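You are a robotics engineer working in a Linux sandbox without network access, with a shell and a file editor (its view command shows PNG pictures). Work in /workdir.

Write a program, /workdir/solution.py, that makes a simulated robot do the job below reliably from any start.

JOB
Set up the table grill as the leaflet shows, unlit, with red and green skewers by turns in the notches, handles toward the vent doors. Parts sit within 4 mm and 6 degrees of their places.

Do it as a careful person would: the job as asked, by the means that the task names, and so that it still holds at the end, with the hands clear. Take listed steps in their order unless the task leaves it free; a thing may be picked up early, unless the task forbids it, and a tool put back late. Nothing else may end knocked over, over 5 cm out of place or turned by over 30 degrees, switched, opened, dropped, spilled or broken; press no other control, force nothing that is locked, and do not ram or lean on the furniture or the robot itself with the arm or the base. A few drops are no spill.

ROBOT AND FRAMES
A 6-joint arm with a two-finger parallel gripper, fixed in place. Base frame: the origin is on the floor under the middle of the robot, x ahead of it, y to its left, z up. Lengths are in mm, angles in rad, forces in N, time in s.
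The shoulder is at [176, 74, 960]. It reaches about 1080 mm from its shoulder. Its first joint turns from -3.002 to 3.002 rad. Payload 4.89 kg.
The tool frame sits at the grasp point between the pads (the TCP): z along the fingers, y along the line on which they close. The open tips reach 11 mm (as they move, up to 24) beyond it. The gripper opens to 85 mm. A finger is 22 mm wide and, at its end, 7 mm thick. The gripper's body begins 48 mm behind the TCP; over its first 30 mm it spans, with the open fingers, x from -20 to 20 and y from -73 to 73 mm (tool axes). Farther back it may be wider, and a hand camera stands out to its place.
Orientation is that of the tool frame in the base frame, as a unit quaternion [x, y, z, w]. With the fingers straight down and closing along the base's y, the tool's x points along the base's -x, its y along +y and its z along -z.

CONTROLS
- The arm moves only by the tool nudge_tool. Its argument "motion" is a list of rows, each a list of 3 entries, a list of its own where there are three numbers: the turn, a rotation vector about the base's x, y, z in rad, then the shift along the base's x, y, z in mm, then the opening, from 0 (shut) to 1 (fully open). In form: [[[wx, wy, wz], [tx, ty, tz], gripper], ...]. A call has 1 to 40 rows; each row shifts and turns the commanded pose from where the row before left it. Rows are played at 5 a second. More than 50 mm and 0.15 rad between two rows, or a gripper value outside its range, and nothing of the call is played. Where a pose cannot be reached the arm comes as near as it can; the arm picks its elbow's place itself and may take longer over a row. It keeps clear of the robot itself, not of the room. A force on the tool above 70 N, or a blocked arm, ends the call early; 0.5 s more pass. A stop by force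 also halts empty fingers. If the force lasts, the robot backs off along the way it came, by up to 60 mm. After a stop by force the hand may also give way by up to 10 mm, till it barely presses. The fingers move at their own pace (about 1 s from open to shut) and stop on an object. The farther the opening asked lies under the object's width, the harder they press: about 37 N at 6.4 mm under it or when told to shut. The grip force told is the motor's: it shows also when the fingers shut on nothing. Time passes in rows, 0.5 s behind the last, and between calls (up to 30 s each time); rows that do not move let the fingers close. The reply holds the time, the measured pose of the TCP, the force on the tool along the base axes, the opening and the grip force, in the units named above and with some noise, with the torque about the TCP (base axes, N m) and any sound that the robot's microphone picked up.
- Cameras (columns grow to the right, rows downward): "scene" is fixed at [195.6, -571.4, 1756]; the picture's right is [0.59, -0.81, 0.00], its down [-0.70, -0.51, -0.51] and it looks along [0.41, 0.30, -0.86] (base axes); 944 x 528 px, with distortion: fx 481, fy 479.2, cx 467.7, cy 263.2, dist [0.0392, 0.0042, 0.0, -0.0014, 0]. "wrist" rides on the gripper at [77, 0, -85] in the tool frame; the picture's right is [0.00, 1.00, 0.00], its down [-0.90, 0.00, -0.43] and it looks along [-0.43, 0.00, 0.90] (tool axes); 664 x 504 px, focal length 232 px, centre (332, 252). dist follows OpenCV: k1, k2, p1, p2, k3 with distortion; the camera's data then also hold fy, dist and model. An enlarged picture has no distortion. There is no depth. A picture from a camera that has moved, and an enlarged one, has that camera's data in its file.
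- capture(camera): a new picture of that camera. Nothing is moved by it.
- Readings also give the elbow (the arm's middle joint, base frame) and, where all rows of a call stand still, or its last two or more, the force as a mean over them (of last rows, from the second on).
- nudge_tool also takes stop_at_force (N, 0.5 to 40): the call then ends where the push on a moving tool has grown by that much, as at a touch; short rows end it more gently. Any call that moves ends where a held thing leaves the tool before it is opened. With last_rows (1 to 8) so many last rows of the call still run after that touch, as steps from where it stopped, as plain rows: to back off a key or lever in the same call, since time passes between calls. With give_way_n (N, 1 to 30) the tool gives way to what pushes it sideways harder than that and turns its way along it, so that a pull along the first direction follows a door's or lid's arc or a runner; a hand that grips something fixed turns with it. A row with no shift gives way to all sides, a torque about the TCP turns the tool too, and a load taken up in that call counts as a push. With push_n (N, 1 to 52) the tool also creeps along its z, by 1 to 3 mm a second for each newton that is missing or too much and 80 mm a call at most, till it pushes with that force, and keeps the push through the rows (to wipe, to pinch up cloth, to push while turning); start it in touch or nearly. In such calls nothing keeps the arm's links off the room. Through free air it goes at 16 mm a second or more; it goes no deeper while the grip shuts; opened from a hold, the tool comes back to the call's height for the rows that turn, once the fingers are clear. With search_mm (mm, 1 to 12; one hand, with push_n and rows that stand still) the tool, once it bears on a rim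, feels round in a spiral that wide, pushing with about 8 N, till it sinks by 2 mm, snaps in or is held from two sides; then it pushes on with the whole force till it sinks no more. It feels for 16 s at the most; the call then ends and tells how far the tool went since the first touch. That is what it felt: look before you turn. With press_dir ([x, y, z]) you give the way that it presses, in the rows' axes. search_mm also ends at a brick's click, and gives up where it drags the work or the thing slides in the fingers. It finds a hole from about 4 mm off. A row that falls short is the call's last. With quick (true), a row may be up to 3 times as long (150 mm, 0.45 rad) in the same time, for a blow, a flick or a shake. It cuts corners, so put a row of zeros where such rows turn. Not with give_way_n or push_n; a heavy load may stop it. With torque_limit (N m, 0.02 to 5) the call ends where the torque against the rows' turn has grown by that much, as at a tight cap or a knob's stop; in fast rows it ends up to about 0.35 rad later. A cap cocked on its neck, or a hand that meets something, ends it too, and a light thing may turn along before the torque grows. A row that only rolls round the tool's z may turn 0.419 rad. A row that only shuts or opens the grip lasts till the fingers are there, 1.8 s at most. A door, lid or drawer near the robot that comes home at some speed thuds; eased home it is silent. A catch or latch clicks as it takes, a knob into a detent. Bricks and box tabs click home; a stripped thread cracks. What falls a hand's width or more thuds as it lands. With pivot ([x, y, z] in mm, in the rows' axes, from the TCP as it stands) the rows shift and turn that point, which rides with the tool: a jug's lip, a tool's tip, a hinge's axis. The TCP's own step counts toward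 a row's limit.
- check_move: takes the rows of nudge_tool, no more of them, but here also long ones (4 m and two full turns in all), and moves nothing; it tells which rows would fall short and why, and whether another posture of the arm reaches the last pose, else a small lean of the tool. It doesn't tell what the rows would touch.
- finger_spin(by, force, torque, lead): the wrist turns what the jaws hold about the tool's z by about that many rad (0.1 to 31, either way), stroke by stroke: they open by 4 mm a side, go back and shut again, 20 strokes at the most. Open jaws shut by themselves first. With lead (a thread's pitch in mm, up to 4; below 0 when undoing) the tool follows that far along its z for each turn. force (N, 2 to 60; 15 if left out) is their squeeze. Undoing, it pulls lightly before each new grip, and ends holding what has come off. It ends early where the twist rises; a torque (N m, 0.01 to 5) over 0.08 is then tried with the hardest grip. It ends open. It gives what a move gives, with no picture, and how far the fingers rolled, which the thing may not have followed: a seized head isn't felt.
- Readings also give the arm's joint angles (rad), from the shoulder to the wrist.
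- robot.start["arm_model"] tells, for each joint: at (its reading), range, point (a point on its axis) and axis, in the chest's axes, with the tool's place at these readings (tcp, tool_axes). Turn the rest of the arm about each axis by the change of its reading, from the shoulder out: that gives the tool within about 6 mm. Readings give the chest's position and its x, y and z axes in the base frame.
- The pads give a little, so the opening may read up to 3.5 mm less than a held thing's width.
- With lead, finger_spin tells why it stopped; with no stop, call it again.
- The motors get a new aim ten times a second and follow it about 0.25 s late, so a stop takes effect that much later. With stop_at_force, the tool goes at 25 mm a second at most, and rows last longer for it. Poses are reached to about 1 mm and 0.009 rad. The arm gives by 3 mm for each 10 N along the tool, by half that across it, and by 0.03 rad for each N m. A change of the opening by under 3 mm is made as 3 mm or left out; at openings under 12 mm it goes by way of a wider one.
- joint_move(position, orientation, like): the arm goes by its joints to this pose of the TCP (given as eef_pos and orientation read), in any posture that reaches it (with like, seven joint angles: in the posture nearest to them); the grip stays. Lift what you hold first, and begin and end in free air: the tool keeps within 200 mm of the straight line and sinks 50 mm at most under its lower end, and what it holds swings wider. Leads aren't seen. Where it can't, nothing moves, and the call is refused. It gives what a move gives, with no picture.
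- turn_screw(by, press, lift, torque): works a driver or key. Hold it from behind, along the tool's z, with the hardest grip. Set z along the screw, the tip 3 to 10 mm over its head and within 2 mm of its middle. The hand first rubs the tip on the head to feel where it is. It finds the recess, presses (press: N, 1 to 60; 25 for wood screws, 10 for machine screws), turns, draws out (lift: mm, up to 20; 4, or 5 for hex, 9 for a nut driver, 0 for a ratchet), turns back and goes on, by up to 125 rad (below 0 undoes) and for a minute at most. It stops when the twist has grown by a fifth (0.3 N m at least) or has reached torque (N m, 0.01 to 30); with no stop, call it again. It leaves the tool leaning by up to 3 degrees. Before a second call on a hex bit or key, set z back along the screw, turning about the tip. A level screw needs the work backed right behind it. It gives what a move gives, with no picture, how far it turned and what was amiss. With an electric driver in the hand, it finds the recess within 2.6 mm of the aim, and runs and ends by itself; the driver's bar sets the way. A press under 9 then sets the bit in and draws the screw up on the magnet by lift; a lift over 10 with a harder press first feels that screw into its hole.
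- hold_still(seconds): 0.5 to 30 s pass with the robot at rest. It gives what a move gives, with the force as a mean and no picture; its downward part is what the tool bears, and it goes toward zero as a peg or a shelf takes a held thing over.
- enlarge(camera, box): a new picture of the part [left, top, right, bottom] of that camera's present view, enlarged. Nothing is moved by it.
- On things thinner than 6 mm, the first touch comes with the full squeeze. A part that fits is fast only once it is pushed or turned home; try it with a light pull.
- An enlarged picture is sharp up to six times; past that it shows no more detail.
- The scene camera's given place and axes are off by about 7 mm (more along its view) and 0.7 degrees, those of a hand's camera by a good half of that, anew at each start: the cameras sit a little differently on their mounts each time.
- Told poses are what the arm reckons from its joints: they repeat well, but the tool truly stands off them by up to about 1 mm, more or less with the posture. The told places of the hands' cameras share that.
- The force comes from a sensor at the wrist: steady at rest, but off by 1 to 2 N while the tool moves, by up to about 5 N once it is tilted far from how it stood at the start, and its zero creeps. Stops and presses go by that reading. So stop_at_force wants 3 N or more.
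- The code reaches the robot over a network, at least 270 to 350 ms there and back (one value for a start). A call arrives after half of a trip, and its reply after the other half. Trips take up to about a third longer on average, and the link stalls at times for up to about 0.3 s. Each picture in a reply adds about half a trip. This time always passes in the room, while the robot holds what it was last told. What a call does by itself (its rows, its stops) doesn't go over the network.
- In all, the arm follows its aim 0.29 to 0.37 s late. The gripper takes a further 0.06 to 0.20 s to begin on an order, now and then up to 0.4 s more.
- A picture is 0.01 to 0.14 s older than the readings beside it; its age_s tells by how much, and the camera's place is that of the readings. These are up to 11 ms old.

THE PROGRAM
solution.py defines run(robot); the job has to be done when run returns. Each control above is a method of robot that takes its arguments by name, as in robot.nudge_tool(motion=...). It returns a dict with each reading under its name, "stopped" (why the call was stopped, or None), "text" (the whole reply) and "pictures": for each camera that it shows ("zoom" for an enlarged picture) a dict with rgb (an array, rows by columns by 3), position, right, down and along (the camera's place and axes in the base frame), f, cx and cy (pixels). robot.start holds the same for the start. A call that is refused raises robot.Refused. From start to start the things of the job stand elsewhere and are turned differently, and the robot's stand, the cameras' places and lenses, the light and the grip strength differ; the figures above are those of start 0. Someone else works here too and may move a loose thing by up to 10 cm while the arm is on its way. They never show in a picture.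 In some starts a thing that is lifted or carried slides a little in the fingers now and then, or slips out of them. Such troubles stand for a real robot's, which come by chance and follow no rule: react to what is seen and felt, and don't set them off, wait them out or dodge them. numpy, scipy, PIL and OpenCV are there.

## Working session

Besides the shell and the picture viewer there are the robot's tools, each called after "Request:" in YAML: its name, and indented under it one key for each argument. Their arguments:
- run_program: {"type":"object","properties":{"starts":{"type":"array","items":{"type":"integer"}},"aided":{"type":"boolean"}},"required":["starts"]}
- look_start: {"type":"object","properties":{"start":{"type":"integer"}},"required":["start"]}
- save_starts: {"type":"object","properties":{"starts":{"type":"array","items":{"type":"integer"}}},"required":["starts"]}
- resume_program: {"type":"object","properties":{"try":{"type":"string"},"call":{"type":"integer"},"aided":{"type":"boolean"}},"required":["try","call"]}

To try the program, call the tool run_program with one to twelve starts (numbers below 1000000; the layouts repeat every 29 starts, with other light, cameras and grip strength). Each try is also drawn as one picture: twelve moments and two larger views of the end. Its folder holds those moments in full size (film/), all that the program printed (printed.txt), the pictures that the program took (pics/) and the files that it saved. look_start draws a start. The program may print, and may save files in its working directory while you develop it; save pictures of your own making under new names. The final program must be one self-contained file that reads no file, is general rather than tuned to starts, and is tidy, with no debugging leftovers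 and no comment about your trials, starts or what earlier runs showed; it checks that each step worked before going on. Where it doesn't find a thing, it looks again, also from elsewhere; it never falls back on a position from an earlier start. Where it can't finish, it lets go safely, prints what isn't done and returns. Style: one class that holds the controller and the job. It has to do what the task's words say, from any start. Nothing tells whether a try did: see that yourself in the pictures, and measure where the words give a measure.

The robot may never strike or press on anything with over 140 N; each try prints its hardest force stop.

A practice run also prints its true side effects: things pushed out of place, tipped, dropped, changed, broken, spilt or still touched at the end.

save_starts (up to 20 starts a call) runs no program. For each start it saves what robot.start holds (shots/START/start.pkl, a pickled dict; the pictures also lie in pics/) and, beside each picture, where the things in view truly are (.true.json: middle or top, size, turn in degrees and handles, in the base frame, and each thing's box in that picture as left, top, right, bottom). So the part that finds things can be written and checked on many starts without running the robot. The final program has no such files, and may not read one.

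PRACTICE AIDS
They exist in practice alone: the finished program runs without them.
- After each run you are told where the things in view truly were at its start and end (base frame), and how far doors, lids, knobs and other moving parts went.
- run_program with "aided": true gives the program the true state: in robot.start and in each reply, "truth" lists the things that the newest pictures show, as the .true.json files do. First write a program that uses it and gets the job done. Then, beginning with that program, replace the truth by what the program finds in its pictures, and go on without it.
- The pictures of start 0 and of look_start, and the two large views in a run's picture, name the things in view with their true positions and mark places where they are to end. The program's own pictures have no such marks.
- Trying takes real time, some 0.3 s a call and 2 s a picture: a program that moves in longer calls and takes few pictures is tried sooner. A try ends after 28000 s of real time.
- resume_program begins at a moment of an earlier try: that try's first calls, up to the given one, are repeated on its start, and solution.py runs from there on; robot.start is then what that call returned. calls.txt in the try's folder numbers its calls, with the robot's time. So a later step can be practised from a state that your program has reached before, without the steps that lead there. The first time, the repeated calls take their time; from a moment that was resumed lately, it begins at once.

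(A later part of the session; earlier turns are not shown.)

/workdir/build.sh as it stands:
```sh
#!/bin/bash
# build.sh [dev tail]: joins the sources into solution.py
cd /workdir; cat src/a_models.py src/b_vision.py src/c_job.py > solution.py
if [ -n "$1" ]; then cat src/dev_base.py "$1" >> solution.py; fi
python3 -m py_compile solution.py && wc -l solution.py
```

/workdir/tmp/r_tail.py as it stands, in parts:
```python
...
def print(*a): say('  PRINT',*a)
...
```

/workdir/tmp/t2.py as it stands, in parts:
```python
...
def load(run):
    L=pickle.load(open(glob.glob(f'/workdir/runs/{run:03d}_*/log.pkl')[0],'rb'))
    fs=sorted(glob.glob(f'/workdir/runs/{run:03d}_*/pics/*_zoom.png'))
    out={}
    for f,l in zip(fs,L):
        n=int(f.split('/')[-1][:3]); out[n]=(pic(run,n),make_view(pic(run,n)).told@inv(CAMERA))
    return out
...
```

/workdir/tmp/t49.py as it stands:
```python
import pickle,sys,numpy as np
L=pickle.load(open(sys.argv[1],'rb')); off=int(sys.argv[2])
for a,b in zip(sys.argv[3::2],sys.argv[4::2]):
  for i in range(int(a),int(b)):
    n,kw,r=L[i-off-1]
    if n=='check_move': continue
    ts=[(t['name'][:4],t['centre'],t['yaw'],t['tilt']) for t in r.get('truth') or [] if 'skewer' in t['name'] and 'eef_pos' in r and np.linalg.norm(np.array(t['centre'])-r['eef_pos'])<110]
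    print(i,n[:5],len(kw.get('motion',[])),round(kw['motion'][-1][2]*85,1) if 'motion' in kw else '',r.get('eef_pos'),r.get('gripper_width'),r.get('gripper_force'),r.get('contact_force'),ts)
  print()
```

```bash
cd /workdir; cat > tmp/t50.py <<'EOF'
import pickle,glob,numpy as np
seqs=[]
for f in sorted(glob.glob('/workdir/runs/0[23]*/log.pkl')):
    L=pickle.load(open(f,'rb')); cur=None
    for i,(a,kw,r) in enumerate(L):
        if a!='nudge_tool': continue
        mv=sum(np.linalg.norm(m[1]) for m in kw['motion']); c=kw['motion'][-1][2]*85
        if mv<1 and abs(c-8.2)<.05: cur=[f[14:-8]]; seqs.append(cur)
        if cur is not None:
            if mv<1 and c<8.3: cur.append((round(c,1),r['gripper_width'],r['gripper_force']))
            else: cur.append(('mv',r['gripper_width'],r['gripper_force'])); cur=None
print(len(seqs))
import collections
J=[(a[2],b[2],b[0],s[0]) for s in seqs for a,b in zip(s[1:],s[2:]) if b[0]!='mv']
for lo,hi in ((0,.5),(.5,1.5),(1.5,2.5),(2.5,3.2),(3.2,4.3)):
    v=sorted(j[1] for j in J if lo<=j[0]<hi); print(lo,hi,len(v),v[-14:])
print(sorted([s[-2][2] for s in seqs]))
for s in seqs:
    if s[-2][2]>19 or s[0].startswith('035'): print(s)
EOF
python3 tmp/t50.py
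```

```text
264
0 0.5 159 [16.5, 16.6, 16.8, 16.8, 16.9, 17.1, 17.3, 18.2, 19.1, 21.2, 22.3, 23.4, 25.9, 28.1]
0.5 1.5 86 [17.7, 17.8, 17.8, 17.9, 18.0, 18.4, 18.5, 19.0, 19.0, 19.0, 19.3, 21.2, 21.9, 26.5]
1.5 2.5 101 [20.7, 21.7, 21.9, 21.9, 22.2, 22.7, 23.5, 23.9, 23.9, 24.3, 24.5, 24.8, 25.2, 25.5]
2.5 3.2 72 [3.9, 5.6, 6.0, 13.5, 14.8, 16.7, 17.6, 17.7, 19.0, 19.6, 21.2, 23.0, 24.4, 24.8]
3.2 4.3 2 [4.0, 4.2]Traceback (most recent call last):
  File "/workdir/tmp/t50.py", line 17, in <module>
    print(sorted([s[-2][2] for s in seqs]))
          ~~~~~~^^^^^^^^^^^^^^^^^^^^^^^^^^
TypeError: '<' not supported between instances of 'str' and 'float'
```

```bash
cd /workdir; sed -i 's/^print(sorted(\[s\[-2\].*/seqs=[s for s in seqs if len(s)>2 and s[-1][0]=="mv"]; print(sorted([s[-2][2] for s in seqs]))/; s/if s\[-2\]\[2\]>19/if s[-2][2]>22/' tmp/t50.py; python3 tmp/t50.py
```

```text
264
0 0.5 159 [16.5, 16.6, 16.8, 16.8, 16.9, 17.1, 17.3, 18.2, 19.1, 21.2, 22.3, 23.4, 25.9, 28.1]
0.5 1.5 86 [17.7, 17.8, 17.8, 17.9, 18.0, 18.4, 18.5, 19.0, 19.0, 19.0, 19.3, 21.2, 21.9, 26.5]
1.5 2.5 101 [20.7, 21.7, 21.9, 21.9, 22.2, 22.7, 23.5, 23.9, 23.9, 24.3, 24.5, 24.8, 25.2, 25.5]
2.5 3.2 72 [3.9, 5.6, 6.0, 13.5, 14.8, 16.7, 17.6, 17.7, 19.0, 19.6, 21.2, 23.0, 24.4, 24.8]
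3.2 4.3 2 [4.0, 4.2]
[0.0, 0.0, 0.0, 0.0, 0.0, 0.0, 0.1, 0.1, 0.1, 0.2, 3.2, 3.2, 3.2, 3.2, 3.2, 3.2, 3.2, 3.2, 3.2, 3.3, 3.3, 3.3, 3.3, 3.3, 3.3, 3.3, 3.3, 3.3, 3.4, 3.4, 3.4, 3.5, 3.5, 3.5, 3.5, 3.5, 3.5, 3.5, 3.6, 3.6, 3.6, 3.6, 3.6, 3.6, 3.6, 3.6, 3.6, 3.6, 3.7, 3.7, 3.7, 3.7, 3.7, 3.7, 3.7, 3.7, 3.7, 3.7, 3.7, 3.8, 3.8, 3.8, 3.8, 3.8, 3.9, 3.9, 3.9, 3.9, 3.9, 3.9, 3.9, 4.0, 4.1, 4.1, 4.1, 4.1, 4.2, 4.2, 4.2, 4.2, 4.3, 4.3, 4.4, 4.5, 4.5, 4.5, 4.5, 4.6, 4.7, 4.7, 4.7, 4.7, 4.8, 4.8, 4.8, 4.9, 5.0, 5.1, 5.1, 5.1, 5.3, 5.6, 5.6, 5.8, 5.9, 6.0, 6.1, 6.2, 8.2, 11.2, 11.3, 11.9, 12.1, 12.5, 12.7, 12.8, 12.8, 13.0, 13.0, 13.1, 13.1, 13.2, 13.2, 13.3, 13.3, 13.4, 13.4, 13.4, 13.5, 13.5, 13.5, 13.6, 13.7, 13.7, 13.7, 13.7, 13.9, 13.9, 13.9, 14.0, 14.3, 14.3, 14.3, 14.4, 14.5, 14.6, 14.6, 14.8, 14.8, 15.1, 15.1, 15.5, 15.5, 15.6, 15.6, 15.7, 15.8, 15.9, 16.1, 16.1, 16.5, 16.5, 16.6, 16.6, 16.7, 16.7, 16.7, 16.8, 16.8, 16.9, 16.9, 16.9, 17.0, 17.0, 17.1, 17.3, 17.3, 17.3, 17.6, 17.6, 17.7, 17.7, 17.8, 17.8, 17.8, 17.9, 18.0, 18.2, 18.4, 18.5, 18.9, 19.0, 19.0, 19.0, 19.0, 19.1, 19.1, 19.3, 19.6, 20.1, 20.2, 20.2, 20.4, 20.7, 21.2, 21.2, 21.2, 21.7, 21.9, 21.9, 21.9, 22.2, 22.3, 22.7, 23.0, 23.4, 23.5, 23.9, 23.9, 24.3, 24.4, 24.5, 24.8, 24.8, 25.2, 25.5, 25.9, 26.5, 28.1]
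['020_start43', (8.2, 9.0, 1.9), (7.9, 9.0, 2.1), (7.6, 9.0, 23.9), ('mv', 9.0, 23.6)]
['021_start61', (8.2, 8.8, 2.1), (7.9, 8.8, 1.7), (7.6, 8.8, 24.8), ('mv', 8.8, 24.6)]
['021_start67', (8.2, 8.5, 2.7), (7.9, 8.5, 3.1), (7.6, 8.5, 2.7), (7.3, 8.5, 2.4), (7.0, 7.8, 22.7), ('mv', 7.8, 22.1)]
['021_start71', (8.2, 9.0, 2.3), (7.9, 9.0, 1.6), (7.6, 9.0, 24.3), ('mv', 9.0, 24.3)]
['021_start71', (8.2, 9.0, 0.2), (7.9, 9.0, 0.4), (7.6, 9.0, 23.4), ('mv', 9.0, 23.8)]
['021_start71', (8.2, 9.0, 1.8), (7.9, 9.0, 2.6), (7.6, 9.0, 24.8), ('mv', 9.0, 24.7)]
['022_start58', (8.2, 9.2, 0.6), (7.9, 9.2, 0.3), (7.6, 8.8, 22.3), ('mv', 8.8, 22.6)]
['022_start58', (8.2, 8.8, 2.1), (7.9, 8.8, 1.7), (7.6, 8.8, 23.5), ('mv', 8.8, 23.7)]
['022_start58', (8.2, 8.8, 1.6), (7.9, 8.8, 2.1), (7.6, 8.8, 23.9), ('mv', 8.8, 23.6)]
['025_start104', (8.2, 9.2, 2.9), (7.9, 9.2, 2.7), (7.6, 8.8, 24.4), ('mv', 8.8, 25.2)]
['025_start104', (8.2, 8.8, 1.8), (7.9, 8.8, 1.9), (7.6, 8.8, 24.5), ('mv', 8.8, 24.6)]
['025_start98', (8.2, 8.8, 2.4), (7.9, 8.8, 2.4), (7.6, 8.0, 25.2), ('mv', 8.0, 25.0)]
['033_start57', (8.2, 9.2, 0.8), (7.9, 9.2, 1.7), (7.6, 8.8, 25.5), ('mv', 8.8, 25.8)]
['033_start57', (8.2, 9.2, 0.6), (7.9, 9.2, 0.9), (7.6, 8.8, 26.5), ('mv', 8.8, 26.7)]
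['033_start86', (8.2, 9.0, 0.3), (7.9, 9.0, 0.1), (7.6, 9.0, 25.9), ('mv', 9.0, 25.8)]
['033_start86', (8.2, 9.0, 2.4), (7.9, 9.0, 1.6), (7.6, 7.0, 22.2), ('mv', 7.0, 22.5)]
['033_start86', (8.2, 9.3, 0.0), (7.9, 9.3, 0.0), (7.6, 9.3, 0.0), (7.3, 9.3, 0.1), (7.0, 9.0, 28.1), ('mv', 9.0, 28.1)]
['033_start86', (8.2, 9.0, 2.2), (7.9, 9.0, 2.9), (7.6, 7.7, 23.0), ('mv', 7.7, 23.4)]
['035_start54', (8.2, 8.5, 0.2), (7.9, 8.5, 0.0), (7.6, 7.2, 0.1), (7.3, 7.2, 0.1), (7.0, 7.2, 0.1), (6.7, 7.2, 0.0), (6.4, 7.2, 0.0), (6.1, 7.2, 0.1), (5.8, 7.2, 0.2), ('mv', 29.2, 0.0)]
['035_start54', (8.2, 8.8, 1.7), (7.9, 8.8, 1.9), (7.6, 8.5, 16.9), ('mv', 8.5, 16.3)]
['035_start54', (8.2, 9.2, 0.8), (7.9, 9.2, 0.8), (7.6, 8.8, 16.6), ('mv', 8.8, 17.4)]
['035_start54', (8.2, 8.8, 2.2), (7.9, 8.8, 2.7), (7.6, 8.8, 2.2), (7.3, 8.8, 2.9), (7.0, 7.9, 17.6), ('mv', 7.9, 17.1)]
['035_start54', (8.2, 9.2, 4.1), (7.9, 9.2, 4.0), (7.6, 9.2, 4.2), ('mv', 8.8, 4.0)]
```

```bash
cd /workdir; ./build.sh tmp/e2.py; time OMP_NUM_THREADS=1 timeout 550 python3 tmp/mock.py 16 0 4 7 18 2>&1 | tail -8
```

```text
1783 solution.py
0 done 17 sim 797 cpu 34
4 done 17 sim 757 cpu 39
7 done 17 sim 854 cpu 44
18 done 17 sim 824 cpu 41
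real	2m39.180s
user	2m38.895s
sys	0m0.136s
```

Request:
run_program:
  starts: [112,115,117,119,121,124]
  aided: true

```text
start 112: the program ran to its end; ended at 2056 s after 939 calls; force stops 0; side effects: none; picture: runs/036_start112/film.png
truly, at the start (base frame, mm): table grill middle [713.0, -146.0, 803.0], turned -136.0 degrees; ash pan middle [998.0, 123.0, 759.0], turned -46.0 degrees; fire grate middle [885.0, 21.0, 759.0], turned -46.0 degrees; glaze pot middle [710.0, 100.0, 774.0], turned -67.0 degrees; charcoal log middle [458.0, -170.0, 761.0], turned -167.0 degrees; charcoal log middle [412.0, -215.0, 761.0], turned -167.0 degrees; charcoal log middle [366.0, -260.0, 761.0], turned -167.0 degrees; charcoal log middle [320.0, -304.0, 761.0], turned -167.0 degrees; vent door middle [828.0, 268.0, 747.0], turned -177.0 degrees; vent door middle [799.0, 189.0, 775.0], turned -136.0 degrees; notched rail middle [579.0, -8.0, 759.0], turned -136.0 degrees; notched rail middle [593.0, -37.0, 759.0], turned 47.0 degrees; tuna skewer middle [596.0, -276.0, 758.0], turned -136.0 degrees; leek skewer middle [492.0, -377.0, 758.0], turned -136.0 degrees; tuna skewer middle [561.0, -310.0, 758.0], turned -136.0 degrees; leek skewer middle [476.0, -437.0, 758.0], turned -141.0 degrees
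truly, at the end (base frame, mm): table grill middle [713.0, -146.0, 803.0], turned -136.0 degrees; glaze pot middle [771.0, -206.0, 840.0], turned -104.0 degrees; charcoal log middle [752.0, -102.0, 816.0], turned 123.0 degrees; charcoal log middle [668.0, -184.0, 816.0], turned 123.0 degrees; vent door middle [590.0, -105.0, 800.0], turned -136.0 degrees; vent door middle [675.0, -22.0, 800.0], turned -136.0 degrees; notched rail middle [664.0, -95.0, 859.0], turned -136.0 degrees; notched rail middle [728.0, -161.0, 859.0], turned 44.0 degrees; tuna skewer middle [640.0, -152.0, 864.0], turned -136.0 degrees; leek skewer middle [721.0, -72.0, 864.0], turned -136.0 degrees; tuna skewer middle [748.0, -45.0, 864.0], turned -136.0 degrees; tuna skewer middle [694.0, -99.0, 864.0], turned -136.0 degrees; leek skewer middle [667.0, -126.0, 864.0], turned -136.0 degrees

start 115: the program ran to its end; ended at 1232 s after 649 calls; force stops 0; side effects: none; picture: runs/036_start115/film.png
truly, at the start (base frame, mm): table grill middle [429.0, -559.0, 803.0], turned 178.0 degrees; ash pan middle [850.0, -587.0, 759.0], turned -13.0 degrees; fire grate middle [668.0, -568.0, 759.0], turned -92.0 degrees; glaze pot middle [648.0, -380.0, 774.0], turned -117.0 degrees; charcoal log middle [234.0, -393.0, 761.0], turned 149.0 degrees; charcoal log middle [170.0, -391.0, 761.0], turned 149.0 degrees; charcoal log middle [106.0, -389.0, 761.0], turned 149.0 degrees; charcoal log middle [42.0, -387.0, 761.0], turned 149.0 degrees; vent door middle [851.0, -341.0, 746.0], turned -83.0 degrees; vent door middle [742.0, -380.0, 760.0], turned 91.0 degrees; notched rail middle [435.0, -367.0, 759.0], turned 178.0 degrees; notched rail middle [433.0, -407.0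, 759.0], turned 178.0 degrees; tuna skewer middle [253.0, -566.0, 758.0], turned 178.0 degrees; leek skewer middle [109.0, -561.0, 758.0], turned 178.0 degrees; tuna skewer middle [205.0, -565.0, 758.0], turned 178.0 degrees; leek skewer middle [61.0, -560.0, 758.0], turned 178.0 degrees
truly, at the end (base frame, mm): table grill middle [429.0, -559.0, 803.0], turned 178.0 degrees; ash pan middle [430.0, -536.0, 787.0], turned 178.0 degrees; fire grate middle [429.0, -535.0, 809.0], turned 178.0 degrees; glaze pot middle [426.0, -644.0, 840.0], turned -157.0 degrees; charcoal log middle [487.0, -557.0, 816.0], turned 70.0 degrees; charcoal log middle [370.0, -553.0, 816.0], turned 70.0 degrees; charcoal log middle [488.0, -517.0, 816.0], turned 70.0 degrees; charcoal log middle [372.0, -513.0, 816.0], turned 70.0 degrees; vent door middle [492.0, -446.0, 800.0], turned 178.0 degrees; vent door middle [372.0, -442.0, 801.0], turned 178.0 degrees; notched rail middle [431.0, -489.0, 859.0], turned 178.0 degrees; notched rail middle [428.0, -582.0, 859.0], turned 178.0 degrees; tuna skewer middle [373.0, -511.0, 864.0], turned 178.0 degrees; leek skewer middle [487.0, -514.0, 864.0], turned 178.0 degrees; tuna skewer middle [525.0, -516.0, 864.0], turned 178.0 degrees; leek skewer middle [411.0, -512.0, 864.0], turned 178.0 degrees

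start 117: the program ran to its end; ended at 1326 s after 707 calls; force stops 0; side effects: none; picture: runs/036_start117/film.png
truly, at the start (base frame, mm): table grill middle [750.0, 120.0, 803.0], turned -90.0 degrees; ash pan middle [750.0, 495.0, 759.0], turned 0.0 degrees; fire grate middle [750.0, 360.0, 759.0], turned 0.0 degrees; glaze pot middle [542.0, 323.0, 774.0], turned 86.0 degrees; charcoal log middle [590.0, -80.0, 761.0], turned -106.0 degrees; charcoal log middle [590.0, -144.0, 761.0], turned -106.0 degrees; charcoal log middle [590.0, -208.0, 761.0], turned -106.0 degrees; charcoal log middle [590.0, -272.0, 761.0], turned -106.0 degrees; vent door middle [558.0, 569.0, 750.0], turned -24.0 degrees; vent door middle [570.0, 415.0, 775.0], turned -90.0 degrees; notched rail middle [557.0, 120.0, 759.0], turned -90.0 degrees; notched rail middle [597.0, 120.0, 759.0], turned -90.0 degrees; tuna skewer middle [762.0, -55.0, 758.0], turned -90.0 degrees; leek skewer middle [762.0, -199.0, 758.0], turned -90.0 degrees; tuna skewer middle [762.0, -103.0, 758.0], turned -90.0 degrees; leek skewer middle [823.0, -255.0, 758.0], turned 94.0 degrees
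truly, at the end (base frame, mm): table grill middle [750.0, 120.0, 803.0], turned -90.0 degrees; ash pan middle [724.0, 120.0, 787.0], turned -90.0 degrees; fire grate middle [725.0, 121.0, 809.0], turned -90.0 degrees; glaze pot middle [832.0, 119.0, 840.0], turned 54.0 degrees; charcoal log middle [747.0, 176.0, 816.0], turned -171.0 degrees; charcoal log middle [747.0, 64.0, 816.0], turned -171.0 degrees; charcoal log middle [707.0, 178.0, 816.0], turned -171.0 degrees; charcoal log middle [706.0, 63.0, 816.0], turned -171.0 degrees; vent door middle [634.0, 59.0, 800.0], turned -90.0 degrees; vent door middle [634.0, 181.0, 800.0], turned -90.0 degrees; notched rail middle [679.0, 120.0, 859.0], turned -90.0 degrees; notched rail middle [772.0, 121.0, 859.0], turned -90.0 degrees; tuna skewer middle [705.0, 63.0, 864.0], turned -89.0 degrees; leek skewer middle [704.0, 177.0, 864.0], turned -89.0 degrees; tuna skewer middle [703.0, 215.0, 864.0], turned -89.0 degrees; leek skewer middle [705.0, 101.0, 864.0], turned -89.0 degrees

start 119: the program ran to its end; ended at 1106 s after 588 calls; force stops 0; side effects: none; picture: runs/036_start119/film.png
truly, at the start (base frame, mm): table grill middle [580.0, -339.0, 803.0], turned -135.0 degrees; ash pan middle [922.0, -66.0, 759.0], turned -117.0 degrees; fire grate middle [750.0, -170.0, 759.0], turned -45.0 degrees; glaze pot middle [608.0, -78.0, 774.0], turned -135.0 degrees; charcoal log middle [325.0, -368.0, 761.0], turned -174.0 degrees; charcoal log middle [280.0, -413.0, 761.0], turned -174.0 degrees; charcoal log middle [235.0, -458.0, 761.0], turned -174.0 degrees; charcoal log middle [190.0, -503.0, 761.0], turned -174.0 degrees; vent door middle [724.0, 61.0, 775.0], turned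 -135.0 degrees; vent door middle [661.0, -3.0, 775.0], turned -135.0 degrees; notched rail middle [443.0, -203.0, 759.0], turned -135.0 degrees; notched rail middle [472.0, -231.0, 759.0], turned -135.0 degrees; tuna skewer middle [465.0, -471.0, 758.0], turned -135.0 degrees; leek skewer middle [363.0, -573.0, 758.0], turned -135.0 degrees; tuna skewer middle [431.0, -505.0, 758.0], turned -135.0 degrees; leek skewer middle [329.0, -607.0, 758.0], turned -135.0 degrees
truly, at the end (base frame, mm): table grill middle [580.0, -339.0, 803.0], turned -135.0 degrees; ash pan middle [563.0, -323.0, 787.0], turned -135.0 degrees; fire grate middle [563.0, -322.0, 809.0], turned -135.0 degrees; glaze pot middle [638.0, -397.0, 840.0], turned -153.0 degrees; charcoal log middle [617.0, -295.0, 816.0], turned 152.0 degrees; charcoal log middle [535.0, -377.0, 816.0], turned 152.0 degrees; charcoal log middle [589.0, -266.0, 816.0], turned 152.0 degrees; charcoal log middle [507.0, -349.0, 816.0], turned 152.0 degrees; vent door middle [456.0, -300.0, 801.0], turned -135.0 degrees; vent door middle [540.0, -215.0, 801.0], turned -135.0 degrees; notched rail middle [530.0, -289.0, 859.0], turned -135.0 degrees; notched rail middle [595.0, -354.0, 859.0], turned -135.0 degrees; tuna skewer middle [507.0, -347.0, 864.0], turned -135.0 degrees; leek skewer middle [587.0, -266.0, 864.0], turned -135.0 degrees; tuna skewer middle [614.0, -239.0, 864.0], turned -135.0 degrees; leek skewer middle [534.0, -320.0, 864.0], turned -135.0 degrees

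start 121: the program ran to its end; ended at 1145 s after 578 calls; force stops 0; side effects: none; picture: runs/036_start121/film.png
truly, at the start (base frame, mm): table grill middle [585.0, -339.0, 803.0], turned -136.0 degrees; ash pan middle [917.0, -72.0, 759.0], turned -3.0 degrees; fire grate middle [757.0, -172.0, 759.0], turned -46.0 degrees; glaze pot middle [600.0, -82.0, 774.0], turned -93.0 degrees; charcoal log middle [330.0, -363.0, 761.0], turned -178.0 degrees; charcoal log middle [284.0, -408.0, 761.0], turned -178.0 degrees; charcoal log middle [238.0, -452.0, 761.0], turned -178.0 degrees; charcoal log middle [192.0, -497.0, 761.0], turned -178.0 degrees; vent door middle [710.0, 48.0, 761.0], turned -82.0 degrees; vent door middle [636.0, 11.0, 747.0], turned -93.0 degrees; notched rail middle [451.0, -200.0, 759.0], turned -136.0 degrees; notched rail middle [479.0, -229.0, 759.0], turned -136.0 degrees; tuna skewer middle [468.0, -469.0, 758.0], turned -136.0 degrees; leek skewer middle [364.0, -569.0, 758.0], turned -136.0 degrees; tuna skewer middle [433.0, -503.0, 758.0], turned -136.0 degrees; leek skewer middle [330.0, -603.0, 758.0], turned -136.0 degrees
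truly, at the end (base frame, mm): table grill middle [585.0, -339.0, 803.0], turned -136.0 degrees; ash pan middle [568.0, -321.0, 787.0], turned 44.0 degrees; fire grate middle [567.0, -321.0, 809.0], turned -136.0 degrees; glaze pot middle [643.0, -398.0, 840.0], turned -109.0 degrees; charcoal log middle [625.0, -294.0, 816.0], turned 129.0 degrees; charcoal log middle [540.0, -376.0, 816.0], turned 129.0 degrees; charcoal log middle [597.0, -266.0, 816.0], turned 129.0 degrees; charcoal log middle [512.0, -347.0, 816.0], turned 129.0 degrees; vent door middle [461.0, -298.0, 800.0], turned -136.0 degrees; vent door middle [548.0, -214.0, 801.0], turned -136.0 degrees; notched rail middle [536.0, -288.0, 859.0], turned -136.0 degrees; notched rail middle [600.0, -354.0, 859.0], turned -136.0 degrees; tuna skewer middle [513.0, -346.0, 864.0], turned -136.0 degrees; leek skewer middle [594.0, -266.0, 864.0], turned -136.0 degrees; tuna skewer middle [620.0, -239.0, 864.0], turned -136.0 degrees; leek skewer middle [540.0, -319.0, 864.0], turned -136.0 degrees

start 124: the program ran to its end; ended at 1127 s after 586 calls; force stops 0; side effects: none; picture: runs/036_start124/film.png
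truly, at the start (base frame, mm): table grill middle [410.0, 650.0, 803.0], turned -45.0 degrees; ash pan middle [147.0, 981.0, 759.0], turned 59.0 degrees; fire grate middle [240.0, 820.0, 759.0], turned 45.0 degrees; glaze pot middle [147.0, 642.0, 774.0], turned -54.0 degrees; charcoal log middle [438.0, 396.0, 761.0], turned -94.0 degrees; charcoal log middle [484.0, 351.0, 761.0], turned -94.0 degrees; charcoal log middle [529.0, 305.0, 761.0], turned -94.0 degrees; charcoal log middle [574.0, 260.0, 761.0], turned -94.0 degrees; vent door middle [-39.0, 866.0, 745.0], turned 27.0 degrees; vent door middle [-5.0, 754.0, 751.0], turned 73.0 degrees; notched rail middle [274.0, 514.0, 759.0], turned -45.0 degrees; notched rail middle [302.0, 542.0, 759.0], turned -45.0 degrees; leek skewer middle [644.0, 433.0, 758.0], turned -45.0 degrees; tuna skewer middle [576.0, 501.0, 758.0], turned -45.0 degrees; leek skewer middle [678.0, 399.0, 758.0], turned -45.0 degrees; tuna skewer middle [610.0, 467.0, 758.0], turned -45.0 degrees
truly, at the end (base frame, mm): table grill middle [410.0, 650.0, 803.0], turned -45.0 degrees; ash pan middle [393.0, 633.0, 787.0], turned -45.0 degrees; fire grate middle [392.0, 633.0, 809.0], turned -45.0 degrees; glaze pot middle [469.0, 709.0, 840.0], turned -71.0 degrees; charcoal log middle [366.0, 688.0, 816.0], turned -131.0 degrees; charcoal log middle [448.0, 606.0, 816.0], turned -131.0 degrees; charcoal log middle [338.0, 660.0, 816.0], turned -131.0 degrees; charcoal log middle [420.0, 577.0, 816.0], turned -131.0 degrees; vent door middle [286.0, 611.0, 800.0], turned -45.0 degrees; vent door middle [371.0, 526.0, 801.0], turned -44.0 degrees; notched rail middle [359.0, 600.0, 859.0], turned -45.0 degrees; notched rail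 middle [425.0, 665.0, 859.0], turned -45.0 degrees; tuna skewer middle [418.0, 577.0, 864.0], turned -45.0 degrees; leek skewer middle [337.0, 658.0, 864.0], turned -45.0 degrees; tuna skewer middle [309.0, 684.0, 864.0], turned -45.0 degrees; leek skewer middle [390.0, 604.0, 864.0], turned -45.0 degrees
```

```bash
cd /workdir; for d in runs/036_*; do echo "== $d"; grep "VET\|NOROUTE\|SETB\|VERD\|stopped:\|SHOVE\|PRINT [NT]\|Traceback" $d/dev.txt | cut -c1-230; done
```

```text
== runs/036_start112
[471 t889]    SETBACK the fingers didn't get the green skewer
[478 t900]    SETBACK the green skewer isn't where it was
[541 t1046]  SHOVE red skewer 4.3 [175.14  58.64  10.     0.     0.     0.08] [175.14  58.64  10.     0.     0.    25.08] lean 20
[610 t1201]    SETBACK found no green skewer
[643 t1285]    SETBACK found no green skewer
[676 t1369]    SETBACK found no green skewer
[697 t1429]    SETBACK the green skewer isn't where it was
[730 t1509]    SETBACK found no green skewer
[763 t1593]    SETBACK found no green skewer
[796 t1678]    SETBACK found no green skewer
[817 t1738]    SETBACK the green skewer isn't where it was
[850 t1816]    SETBACK found no green skewer
[883 t1902]    SETBACK found no green skewer
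[916 t1989]    SETBACK found no green skewer
[937 t2050]    SETBACK the green skewer isn't where it was
  PRINT Not in place: green skewer
VERDICT ash 1.8 | fir 1.1 | log 1.4 | log 1.0 | log 1.4 | log 0.8 | ven 0.5 | ven 1.1 | rai 0.7 | rai 1.2 | gla 1.1 | red 2.1 | gre 1.7 | red 1.3 | gre ? | red 1.5 | gre ?
== runs/036_start115
[191 t356]  VET False 16 -1.97 row 13, 14, 15, 16 (row 13: the arm would meet the robot's body; short by 3.0 mm and 0.017 rad; no clear posture reaches the last 
[191 t356]  VET False 28 -1.97 row 25, 26, 27, 28 (row 25: the arm would meet the robot's body; short by 5.0 mm and 0.0 rad; no clear posture reaches the last po
[191 t356]    SETBACK no way leads there
[569 t1069]  SHOVE red skewer 4.2 [174.61  59.65  10.     0.     0.     0.11] [174.61  59.65  10.     0.     0.    25.11] lean 20
[610 t1153]  VET False 13 -1.94 row 13 (row 13: the arm would meet the robot's body; short by 35.0 mm and 0.0 rad; no clear posture reaches the last pose from her
[610 t1153]  VET False 18 -1.94 row 18 (row 18: the arm would meet the robot's body; short by 37.0 mm and 0.0 rad; no clear posture reaches the last pose from her
[610 t1153]    SETBACK no way leads there
  PRINT The grill is set up.
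VERDICT ash 1.7 | fir 1.0 | log 0.8 | log 1.3 | log 0.8 | log 1.0 | ven 0.9 | ven 1.3 | rai 1.2 | rai 1.2 | gla 2.4[-0.4, 2.3, 0.3] | red 1.2 | gre 1.5 | red ? | gre 1.1 | red 1.1 | gre ?
== runs/036_start117
[67 t143]    SETBACK the fingers didn't get the fire grate
    [127] stopped: stopped in row 2: the held thing left the tool; the commanded pose is now the measured one [0.1, -0.3, 1.0] [0.03, 0.06, 0.02]
    [181] stopped: stopped in row 2: the held thing left the tool; the commanded pose is now the measured one [-0.2, 0.0, 0.2] [-0.01, -0.03, 0.03]
    [199] stopped: stopped in row 4: the held thing left the tool; the commanded pose is now the measured one [0.3, -0.2, -0.4] [0.04, 0.03, 0.02]
    [230] stopped: stopped in row 2: the held thing left the tool; the commanded pose is now the measured one [0.5, 0.4, 1.1] [-0.04, 0.05, 0.02]
[581 t1056]  SHOVE red skewer 4.1 [174.68  59.23  10.     0.    -0.     0.17] [174.68  59.23  10.     0.    -0.    25.17] lean 20
[603 t1114]  SHOVE red skewer 7.3 [167.84  55.88  10.     0.    -0.    32.67] [172.73  60.8   10.     0.    -0.    57.67] lean 20
[635 t1198]    SETBACK found no way to take the red skewer
  PRINT The grill is set up.
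VERDICT ash 1.3 | fir 1.4 | log 2.4[1.7, 1.6, -0.5] | log 3.0[-2.3, 1.8, -0.5] | log 1.7 | log 1.5 | ven 1.4 | ven 1.1 | rai 1.4 | rai 0.3 | gla 0.9 | red 1.6 | gre 1.0 | red ? | gre 1.5 | red 1.5 | gre ?
== runs/036_start119
    [402] stopped: stopped in row 4: the held thing left the tool; the commanded pose is now the measured one [-0.4, 0.4, 0.0] [-0.06, -0.03, -0.02]
[402 t751]    SETBACK the green skewer slipped out of the fingers
[509 t947]  SHOVE red skewer 4.1 [175.03  58.25  10.     0.    -0.     0.17] [175.03  58.25  10.     0.    -0.    25.17] lean 20
  PRINT The grill is set up.
VERDICT ash 2.0 | fir 1.1 | log 1.3 | log 1.2 | log 0.6 | log 1.1 | ven 0.9 | ven 0.7 | rai 0.6 | rai 0.8 | gla 0.9 | red 1.1 | gre 1.2 | red ? | gre 1.1 | red 1.1 | gre ?
== runs/036_start121
[497 t976]  SHOVE red skewer 4.0 [174.63  58.99  10.     0.    -0.     0.21] [174.63  58.99  10.     0.    -0.    25.21] lean 20
  PRINT The grill is set up.
VERDICT ash 0.4 | fir 1.0 | log 2.1 | log 0.5 | log 1.6 | log 0.7 | ven 0.8 | ven 0.7 | rai 0.8 | rai 0.5 | gla 0.7 | red 1.9 | gre 1.1 | red ? | gre 1.2 | red 1.4 | gre ?
== runs/036_start124
    [131] stopped: stopped in row 2: the held thing left the tool; the commanded pose is now the measured one [-0.1, -0.1, 1.3] [0.05, 0.03, 0.01]
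[514 t979]  SHOVE red skewer 4.1 [174.8   59.01  10.     0.    -0.     0.2 ] [174.8   59.01  10.     0.    -0.    25.2 ] lean 20
  PRINT The grill is set up.
VERDICT ash 1.0 | fir 0.6 | log 1.1 | log 1.0 | log 1.4 | log 1.2 | ven 0.6 | ven 0.9 | rai 0.5 | rai 0.4 | gla 1.2 | red 1.4 | gre 1.1 | red ? | gre 1.1 | red 1.2 | gre ?
```

```bash
cd /workdir; awk -F'[][ ]' '$2>=420 && $2<=700' runs/036_start112/dev.txt | grep -v "regard\| grill 0" | cut -c1-200; python3 tmp/t49.py runs/036_start112/log.pkl 0 455 480
```

```text
[427 t816]  lower False 19.0 went [ -0.5   0.1 -17.5] F [-1.3, 0.7, 4.6] thing [-57.96  -0.23 115.12   0.21   0.09  -0.09]
[432 t824]  seated green skewer 1 True 0.7 [-0.19 -0.08  0.02 -0.01 -0.   -0.33]
[432 t824] INSTALL red skewer [-19.   0.]
[432 t824]  plan c2.0 w9 lean 0/0 roll -0.1/0.5 in 6.0 out 5.0@19 lift 0 at [271.38  57.94  10.  ]
[435 t829]  approach 0.79 [-0.24  0.87 -0.41 -0.42 -0.04  0.14]
[442 t842]  picked width 8.4 cmd 7.6 N 12.2
[450 t854]  lower False 18.3 went [ -0.6   0.2 -16.5] F [-0.3, 0.9, 4.3] thing [-19.79   0.32 114.54  -0.11  -0.04  -0.09]
[455 t862]  seated red skewer 1 True 0.63 [-0.19  0.82  0.03 -0.02  0.   -0.4 ]
[455 t862] INSTALL green skewer [19.  0.]
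[455 t862]  plan c2.0 w9 lean 0/0 roll -0.2/0.4 in 6.0 out 5.0@19 lift 0 at [374.38  89.9   10.  ]
[458 t867]  approach 0.71 [-0.26  0.1  -0.21 -0.45 -0.25  0.02]
[471 t889]    SETBACK the fingers didn't get the green skewer
[471 t889] INSTALL green skewer [19.  0.]
[478 t900]  locate [374.13  90.02   9.79  -0.46  -0.23  -4.82] 0.7
[478 t900]    SETBACK the green skewer isn't where it was
[478 t900] INSTALL green skewer [19.  0.]
[493 t925]  stock green:0.72 red s:0.67
[502 t967]  search_grill []
[511 t987]  search_grill []
[511 t987]  plan c2.3 w9 lean 0/0 roll -0.4/0.4 in 6.0 out 5.0@19 lift 0 at [415.34  57.42  10.  ]
[514 t1002]  approach 0.71 [-0.51  0.24 -0.16 -0.44 -0.09  0.22]
[521 t1016]  picked width 8.8 cmd 7.6 N 13.3
[530 t1030]  lower False 18.5 went [ -0.2  -0.1 -16.3] F [-0.2, 0.2, 4.8] thing [ 18.12   0.46 115.42   0.11   0.04   0.06]
[535 t1037]  seated green skewer 1 True 0.68 [-0.24  1.16  0.02 -0.02 -0.   -0.21]
[535 t1037] INSTALL red skewer [57.  0.]
[541 t1046]  locate [175.14  58.64  10.     0.     0.     0.08] 0.72
[541 t1046]  SHOVE red skewer 4.3 [175.14  58.64  10.     0.     0.     0.08] [175.14  58.64  10.     0.     0.    25.08] lean 20
[548 t1074] INSTALL red skewer [57.  0.]
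[555 t1086]  locate [168.37  55.56  10.     0.     0.    32.33] 0.62
[555 t1086]  plan c2.2 w9 lean 0/0 roll -0.5/0.4 in 6.0 out 5.0@19 lift 0 at [168.37  55.56  10.  ]
[558 t1094]  approach 0.85 [ 0.05 -0.5  -0.97 -0.81 -0.16 -0.01]
[565 t1107]  picked width 8.4 cmd 7.6 N 11.2
[572 t1117]  lower False 19.6 went [ -0.4   0.6 -19.1] F [-0.2, 0.3, 4.0] thing [ 56.21   0.29 113.64   0.26  -0.02   0.06]
[577 t1125]  seated red skewer 1 True 0.64 [ 0.39  1.06  0.02 -0.02 -0.   -0.52]
[577 t1125] INSTALL green skewer [95.  0.]
[592 t1145]  stock 
[601 t1181]  search_grill []
[610 t1201]  search_grill []
[610 t1201]    SETBACK found no green skewer
[610 t1201] INSTALL green skewer [95.  0.]
[625 t1230]  stock 
[634 t1266]  search_grill []
[643 t1285]  search_grill []
[643 t1285]    SETBACK found no green skewer
[643 t1285] INSTALL green skewer [95.  0.]
[658 t1315]  stock 
[667 t1349]  search_grill []
[676 t1369]  search_grill []
[676 t1369]    SETBACK found no green skewer
[676 t1369] INSTALL green skewer [95.  0.]
[691 t1399]  stock green:0.44
[697 t1429]  locate [-558.91 -229.56    7.38   47.72  -51.42   82.14] 0.44
[697 t1429]    SETBACK the green skewer isn't where it was
[697 t1429] INSTALL green skewer [95.  0.]
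455 enlar 0  None None None None []
457 nudge 17 85.0 [429.7, -380.8, 843.4] 85.2 0.0 [0.2, 0.5, 1.2] []
458 enlar 0  None None None None []
459 nudge 2 29.0 [429.8, -380.7, 843.5] 28.4 0.1 [0.2, 0.3, 1.3] []
460 nudge 3 29.0 [430.7, -380.6, 821.1] 28.4 0.0 [0.1, -0.1, 1.3] [('leek', [476.0, -437.0, 758.0], -141.0, 0)]
461 nudge 9 29.0 [430.4, -380.0, 778.5] 28.4 0.1 [0.1, -0.1, 1.5] [('leek', [476.0, -437.0, 758.0], -141.0, 0)]
462 nudge 2 8.2 [430.4, -380.1, 778.6] 9.2 0.0 [0.2, 0.0, 1.3] []
463 nudge 2 7.9 [430.4, -380.1, 778.6] 9.2 0.0 [0.2, -0.3, 1.5] []
464 nudge 2 7.6 [430.4, -380.1, 778.6] 9.2 0.1 [0.1, -0.1, 1.6] []
465 nudge 2 7.3 [430.4, -380.1, 778.6] 9.2 0.0 [0.3, 0.0, 1.5] []
466 nudge 2 7.0 [430.4, -380.1, 778.6] 6.4 0.0 [0.0, 0.0, 1.6] []
467 nudge 2 6.7 [430.4, -380.1, 778.6] 6.4 0.1 [0.2, -0.1, 1.5] []
468 nudge 2 6.4 [430.4, -380.1, 778.6] 6.4 0.0 [0.1, -0.2, 1.3] []
469 nudge 2 6.1 [430.4, -380.1, 778.6] 6.4 0.1 [0.3, 0.1, 1.4] []
470 nudge 2 5.8 [430.4, -380.1, 778.6] 6.4 0.2 [0.3, -0.3, 1.4] []
471 nudge 2 29.0 [430.4, -380.1, 778.6] 29.2 0.1 [0.2, -0.2, 1.5] []
473 nudge 12 29.0 [478.0, -410.6, 893.1] 29.2 0.1 [0.5, -0.1, 1.2] []
474 nudge 2 85.0 [478.0, -410.6, 893.0] 85.2 0.0 [0.3, -0.1, 1.2] []
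475 enlar 0  None None None None []
477 nudge 18 85.0 [451.0, -436.6, 893.2] 85.2 0.1 [0.4, 0.4, 0.8] []
478 enlar 0  None None None None []
```

View /workdir/runs/036_start112/film.png

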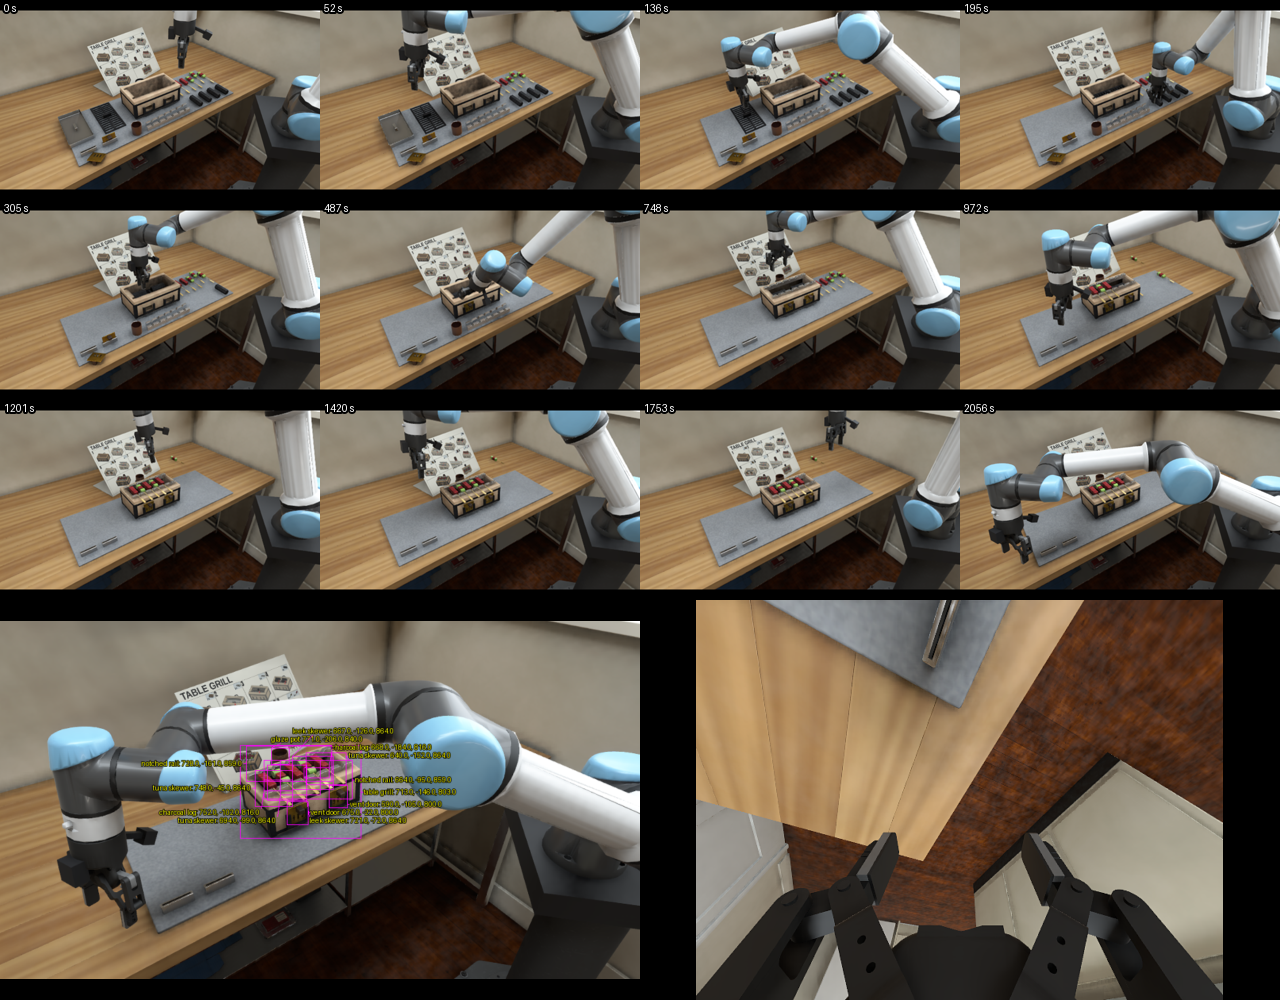

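```bash
cd /workdir; cat > tmp/t51.py <<'EOF'
import pickle,sys,numpy as np
L=pickle.load(open(sys.argv[1],'rb'))
for i in range(int(sys.argv[2]),int(sys.argv[3])):
    n,kw,r=L[i-1]
    if n=='check_move': continue
    ts=[(t['centre'],t['yaw'],t['tilt']) for t in r.get('truth') or [] if sys.argv[4] in t['name'] and t['centre'][2]<850]
    print(i,n[:5],r.get('clock'),r.get('eef_pos'),r.get('gripper_width'),ts)
EOF
python3 tmp/t51.py runs/036_start112/log.pkl 456 500 leek | cut -c1-200; python3 - <<'EOF'
import pickle
L=pickle.load(open('/workdir/runs/036_start112/log.pkl','rb'))
print(L[461][2]['text'][:900]); print(L[460][2]['text'][:600])
EOF
ls runs/036_start112/pics | sed -n '1,3p'; grep -n "" runs/036_start112/calls.txt | sed -n 456,464p | cut -c1-200
```

```text
457 nudge 867.0 [429.7, -380.8, 843.4] 85.2 [([476.0, -437.0, 758.0], -141.0, 0)]
458 enlar None None None [([476.0, -437.0, 758.0], -141.0, 0)]
459 nudge 869.7 [429.8, -380.7, 843.5] 28.4 [([476.0, -437.0, 758.0], -141.0, 0)]
460 nudge 871.2 [430.7, -380.6, 821.1] 28.4 [([476.0, -437.0, 758.0], -141.0, 0)]
461 nudge 874.0 [430.4, -380.0, 778.5] 28.4 [([476.0, -437.0, 758.0], -141.0, 0)]
462 nudge 875.7 [430.4, -380.1, 778.6] 9.2 [([569.0, -576.0, 796.0], -131.0, 28)]
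463 nudge 877.0 [430.4, -380.1, 778.6] 9.2 [([629.0, -678.0, 750.0], -46.0, 90)]
464 nudge 878.4 [430.4, -380.1, 778.6] 9.2 [([629.0, -678.0, 750.0], -46.0, 90)]
465 nudge 879.7 [430.4, -380.1, 778.6] 9.2 [([629.0, -678.0, 750.0], -46.0, 90)]
466 nudge 881.6 [430.4, -380.1, 778.6] 6.4 [([629.0, -678.0, 750.0], -46.0, 90)]
467 nudge 883.0 [430.4, -380.1, 778.6] 6.4 [([629.0, -678.0, 750.0], -46.0, 90)]
468 nudge 884.3 [430.4, -380.1, 778.6] 6.4 [([629.0, -678.0, 750.0], -46.0, 90)]
469 nudge 885.6 [430.4, -380.1, 778.6] 6.4 [([629.0, -678.0, 750.0], -46.0, 90)]
470 nudge 887.0 [430.4, -380.1, 778.6] 6.4 [([629.0, -678.0, 750.0], -46.0, 90)]
471 nudge 888.7 [430.4, -380.1, 778.6] 29.2 [([629.0, -678.0, 750.0], -46.0, 90)]
473 nudge 892.4 [478.0, -410.6, 893.1] 29.2 [([629.0, -678.0, 750.0], -46.0, 90)]
474 nudge 894.5 [478.0, -410.6, 893.0] 85.2 [([629.0, -678.0, 750.0], -46.0, 90)]
475 enlar None None None [([629.0, -678.0, 750.0], -46.0, 90)]
477 nudge 899.8 [451.0, -436.6, 893.2] 85.2 [([629.0, -678.0, 750.0], -46.0, 90)]
478 enlar None None None [([629.0, -678.0, 750.0], -46.0, 90)]
480 nudge 909.5 [419.7, -396.9, 1071.2] 85.2 [([629.0, -678.0, 750.0], -46.0, 90)]
481 enlar None None None [([629.0, -678.0, 750.0], -46.0, 90)]
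483 nudge 913.7 [516.3, -165.6, 1058.8] 85.2 [([629.0, -678.0, 750.0], -46.0, 90)]
484 enlar None None None [([629.0, -678.0, 750.0], -46.0, 90)]
486 nudge 917.6 [725.5, -98.9, 1069.9] 85.2 [([629.0, -678.0, 750.0], -46.0, 90)]
487 enlar None None None [([629.0, -678.0, 750.0], -46.0, 90)]
489 nudge 921.6 [788.3, 93.7, 1058.5] 85.2 [([629.0, -678.0, 750.0], -46.0, 90)]
490 enlar None None None [([629.0, -678.0, 750.0], -46.0, 90)]
492 nudge 925.2 [832.1, 211.1, 1032.8] 85.2 [([629.0, -678.0, 750.0], -46.0, 90)]
493 enlar None None None [([629.0, -678.0, 750.0], -46.0, 90)]
495 nudge 957.6 [847.0, 265.8, 938.0] 85.2 [([629.0, -678.0, 750.0], -46.0, 90)]
496 enlar None None None [([629.0, -678.0, 750.0], -46.0, 90)]
498 nudge 962.2 [772.7, 279.1, 917.1] 85.2 [([629.0, -678.0, 750.0], -46.0, 90)]
499 enlar None None None [([629.0, -678.0, 750.0], -46.0, 90)]
clock: 875.7
eef_pos: [430.4, -380.1, 778.6]
orientation: [0.428, 0.904, 0.0, -0.006]
contact_force: [0.2, 0.0, 1.3]
mean force: [0.24, -0.11, 1.4]
ft_torque: [-0.02, 0.02, 0.04]
gripper_width: 9.2
gripper_force: 0.0
joint angles: [-1.051, 0.461, 0.0, 2.061, 2.512, 1.578, -0.166]
elbow: [159.9, -160.0, 1341.1]
joints allow a turn about the tool's z of: [3.142, -2.793]
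chest position: [0.1, 0.1, 960.0]
chest axes: [[1.0, 0.0, 0.0], [0.0, 1.0, 0.0], [0.0, 0.0, 1.0]]
clock: 874.0
eef_pos: [430.4, -380.0, 778.5]
orientation: [0.428, 0.904, 0.0, -0.007]
contact_force: [0.1, -0.1, 1.5]
ft_torque: [0.0, 0.02, 0.04]
gripper_width: 28.4
gripper_force: 0.1
joint angles: [-1.051, 0.461, 0.0, 2.061, 2.512, 1.578, -0.166]
elbow: [159.9, -160.0, 1341.1]
joints allow a turn about the tool's z of: [3.142, -2.793]
chest position: [0.1, 0.1, 960.0]
chest axes: [[1.0, 0.0, 0.0], [0.0, 1.0, 0.0], [0.0, 0.0, 1.0]]
000_scene.json
000_scene.png
000_wrist.json
456:456 862.7 s check_move
457:457 867.0 s nudge_tool
458:458 867.4 s enlarge
459:459 869.7 s nudge_tool
460:460 871.2 s nudge_tool
461:461 874.0 s nudge_tool
462:462 875.7 s nudge_tool
463:463 877.0 s nudge_tool
464:464 878.4 s nudge_tool
```

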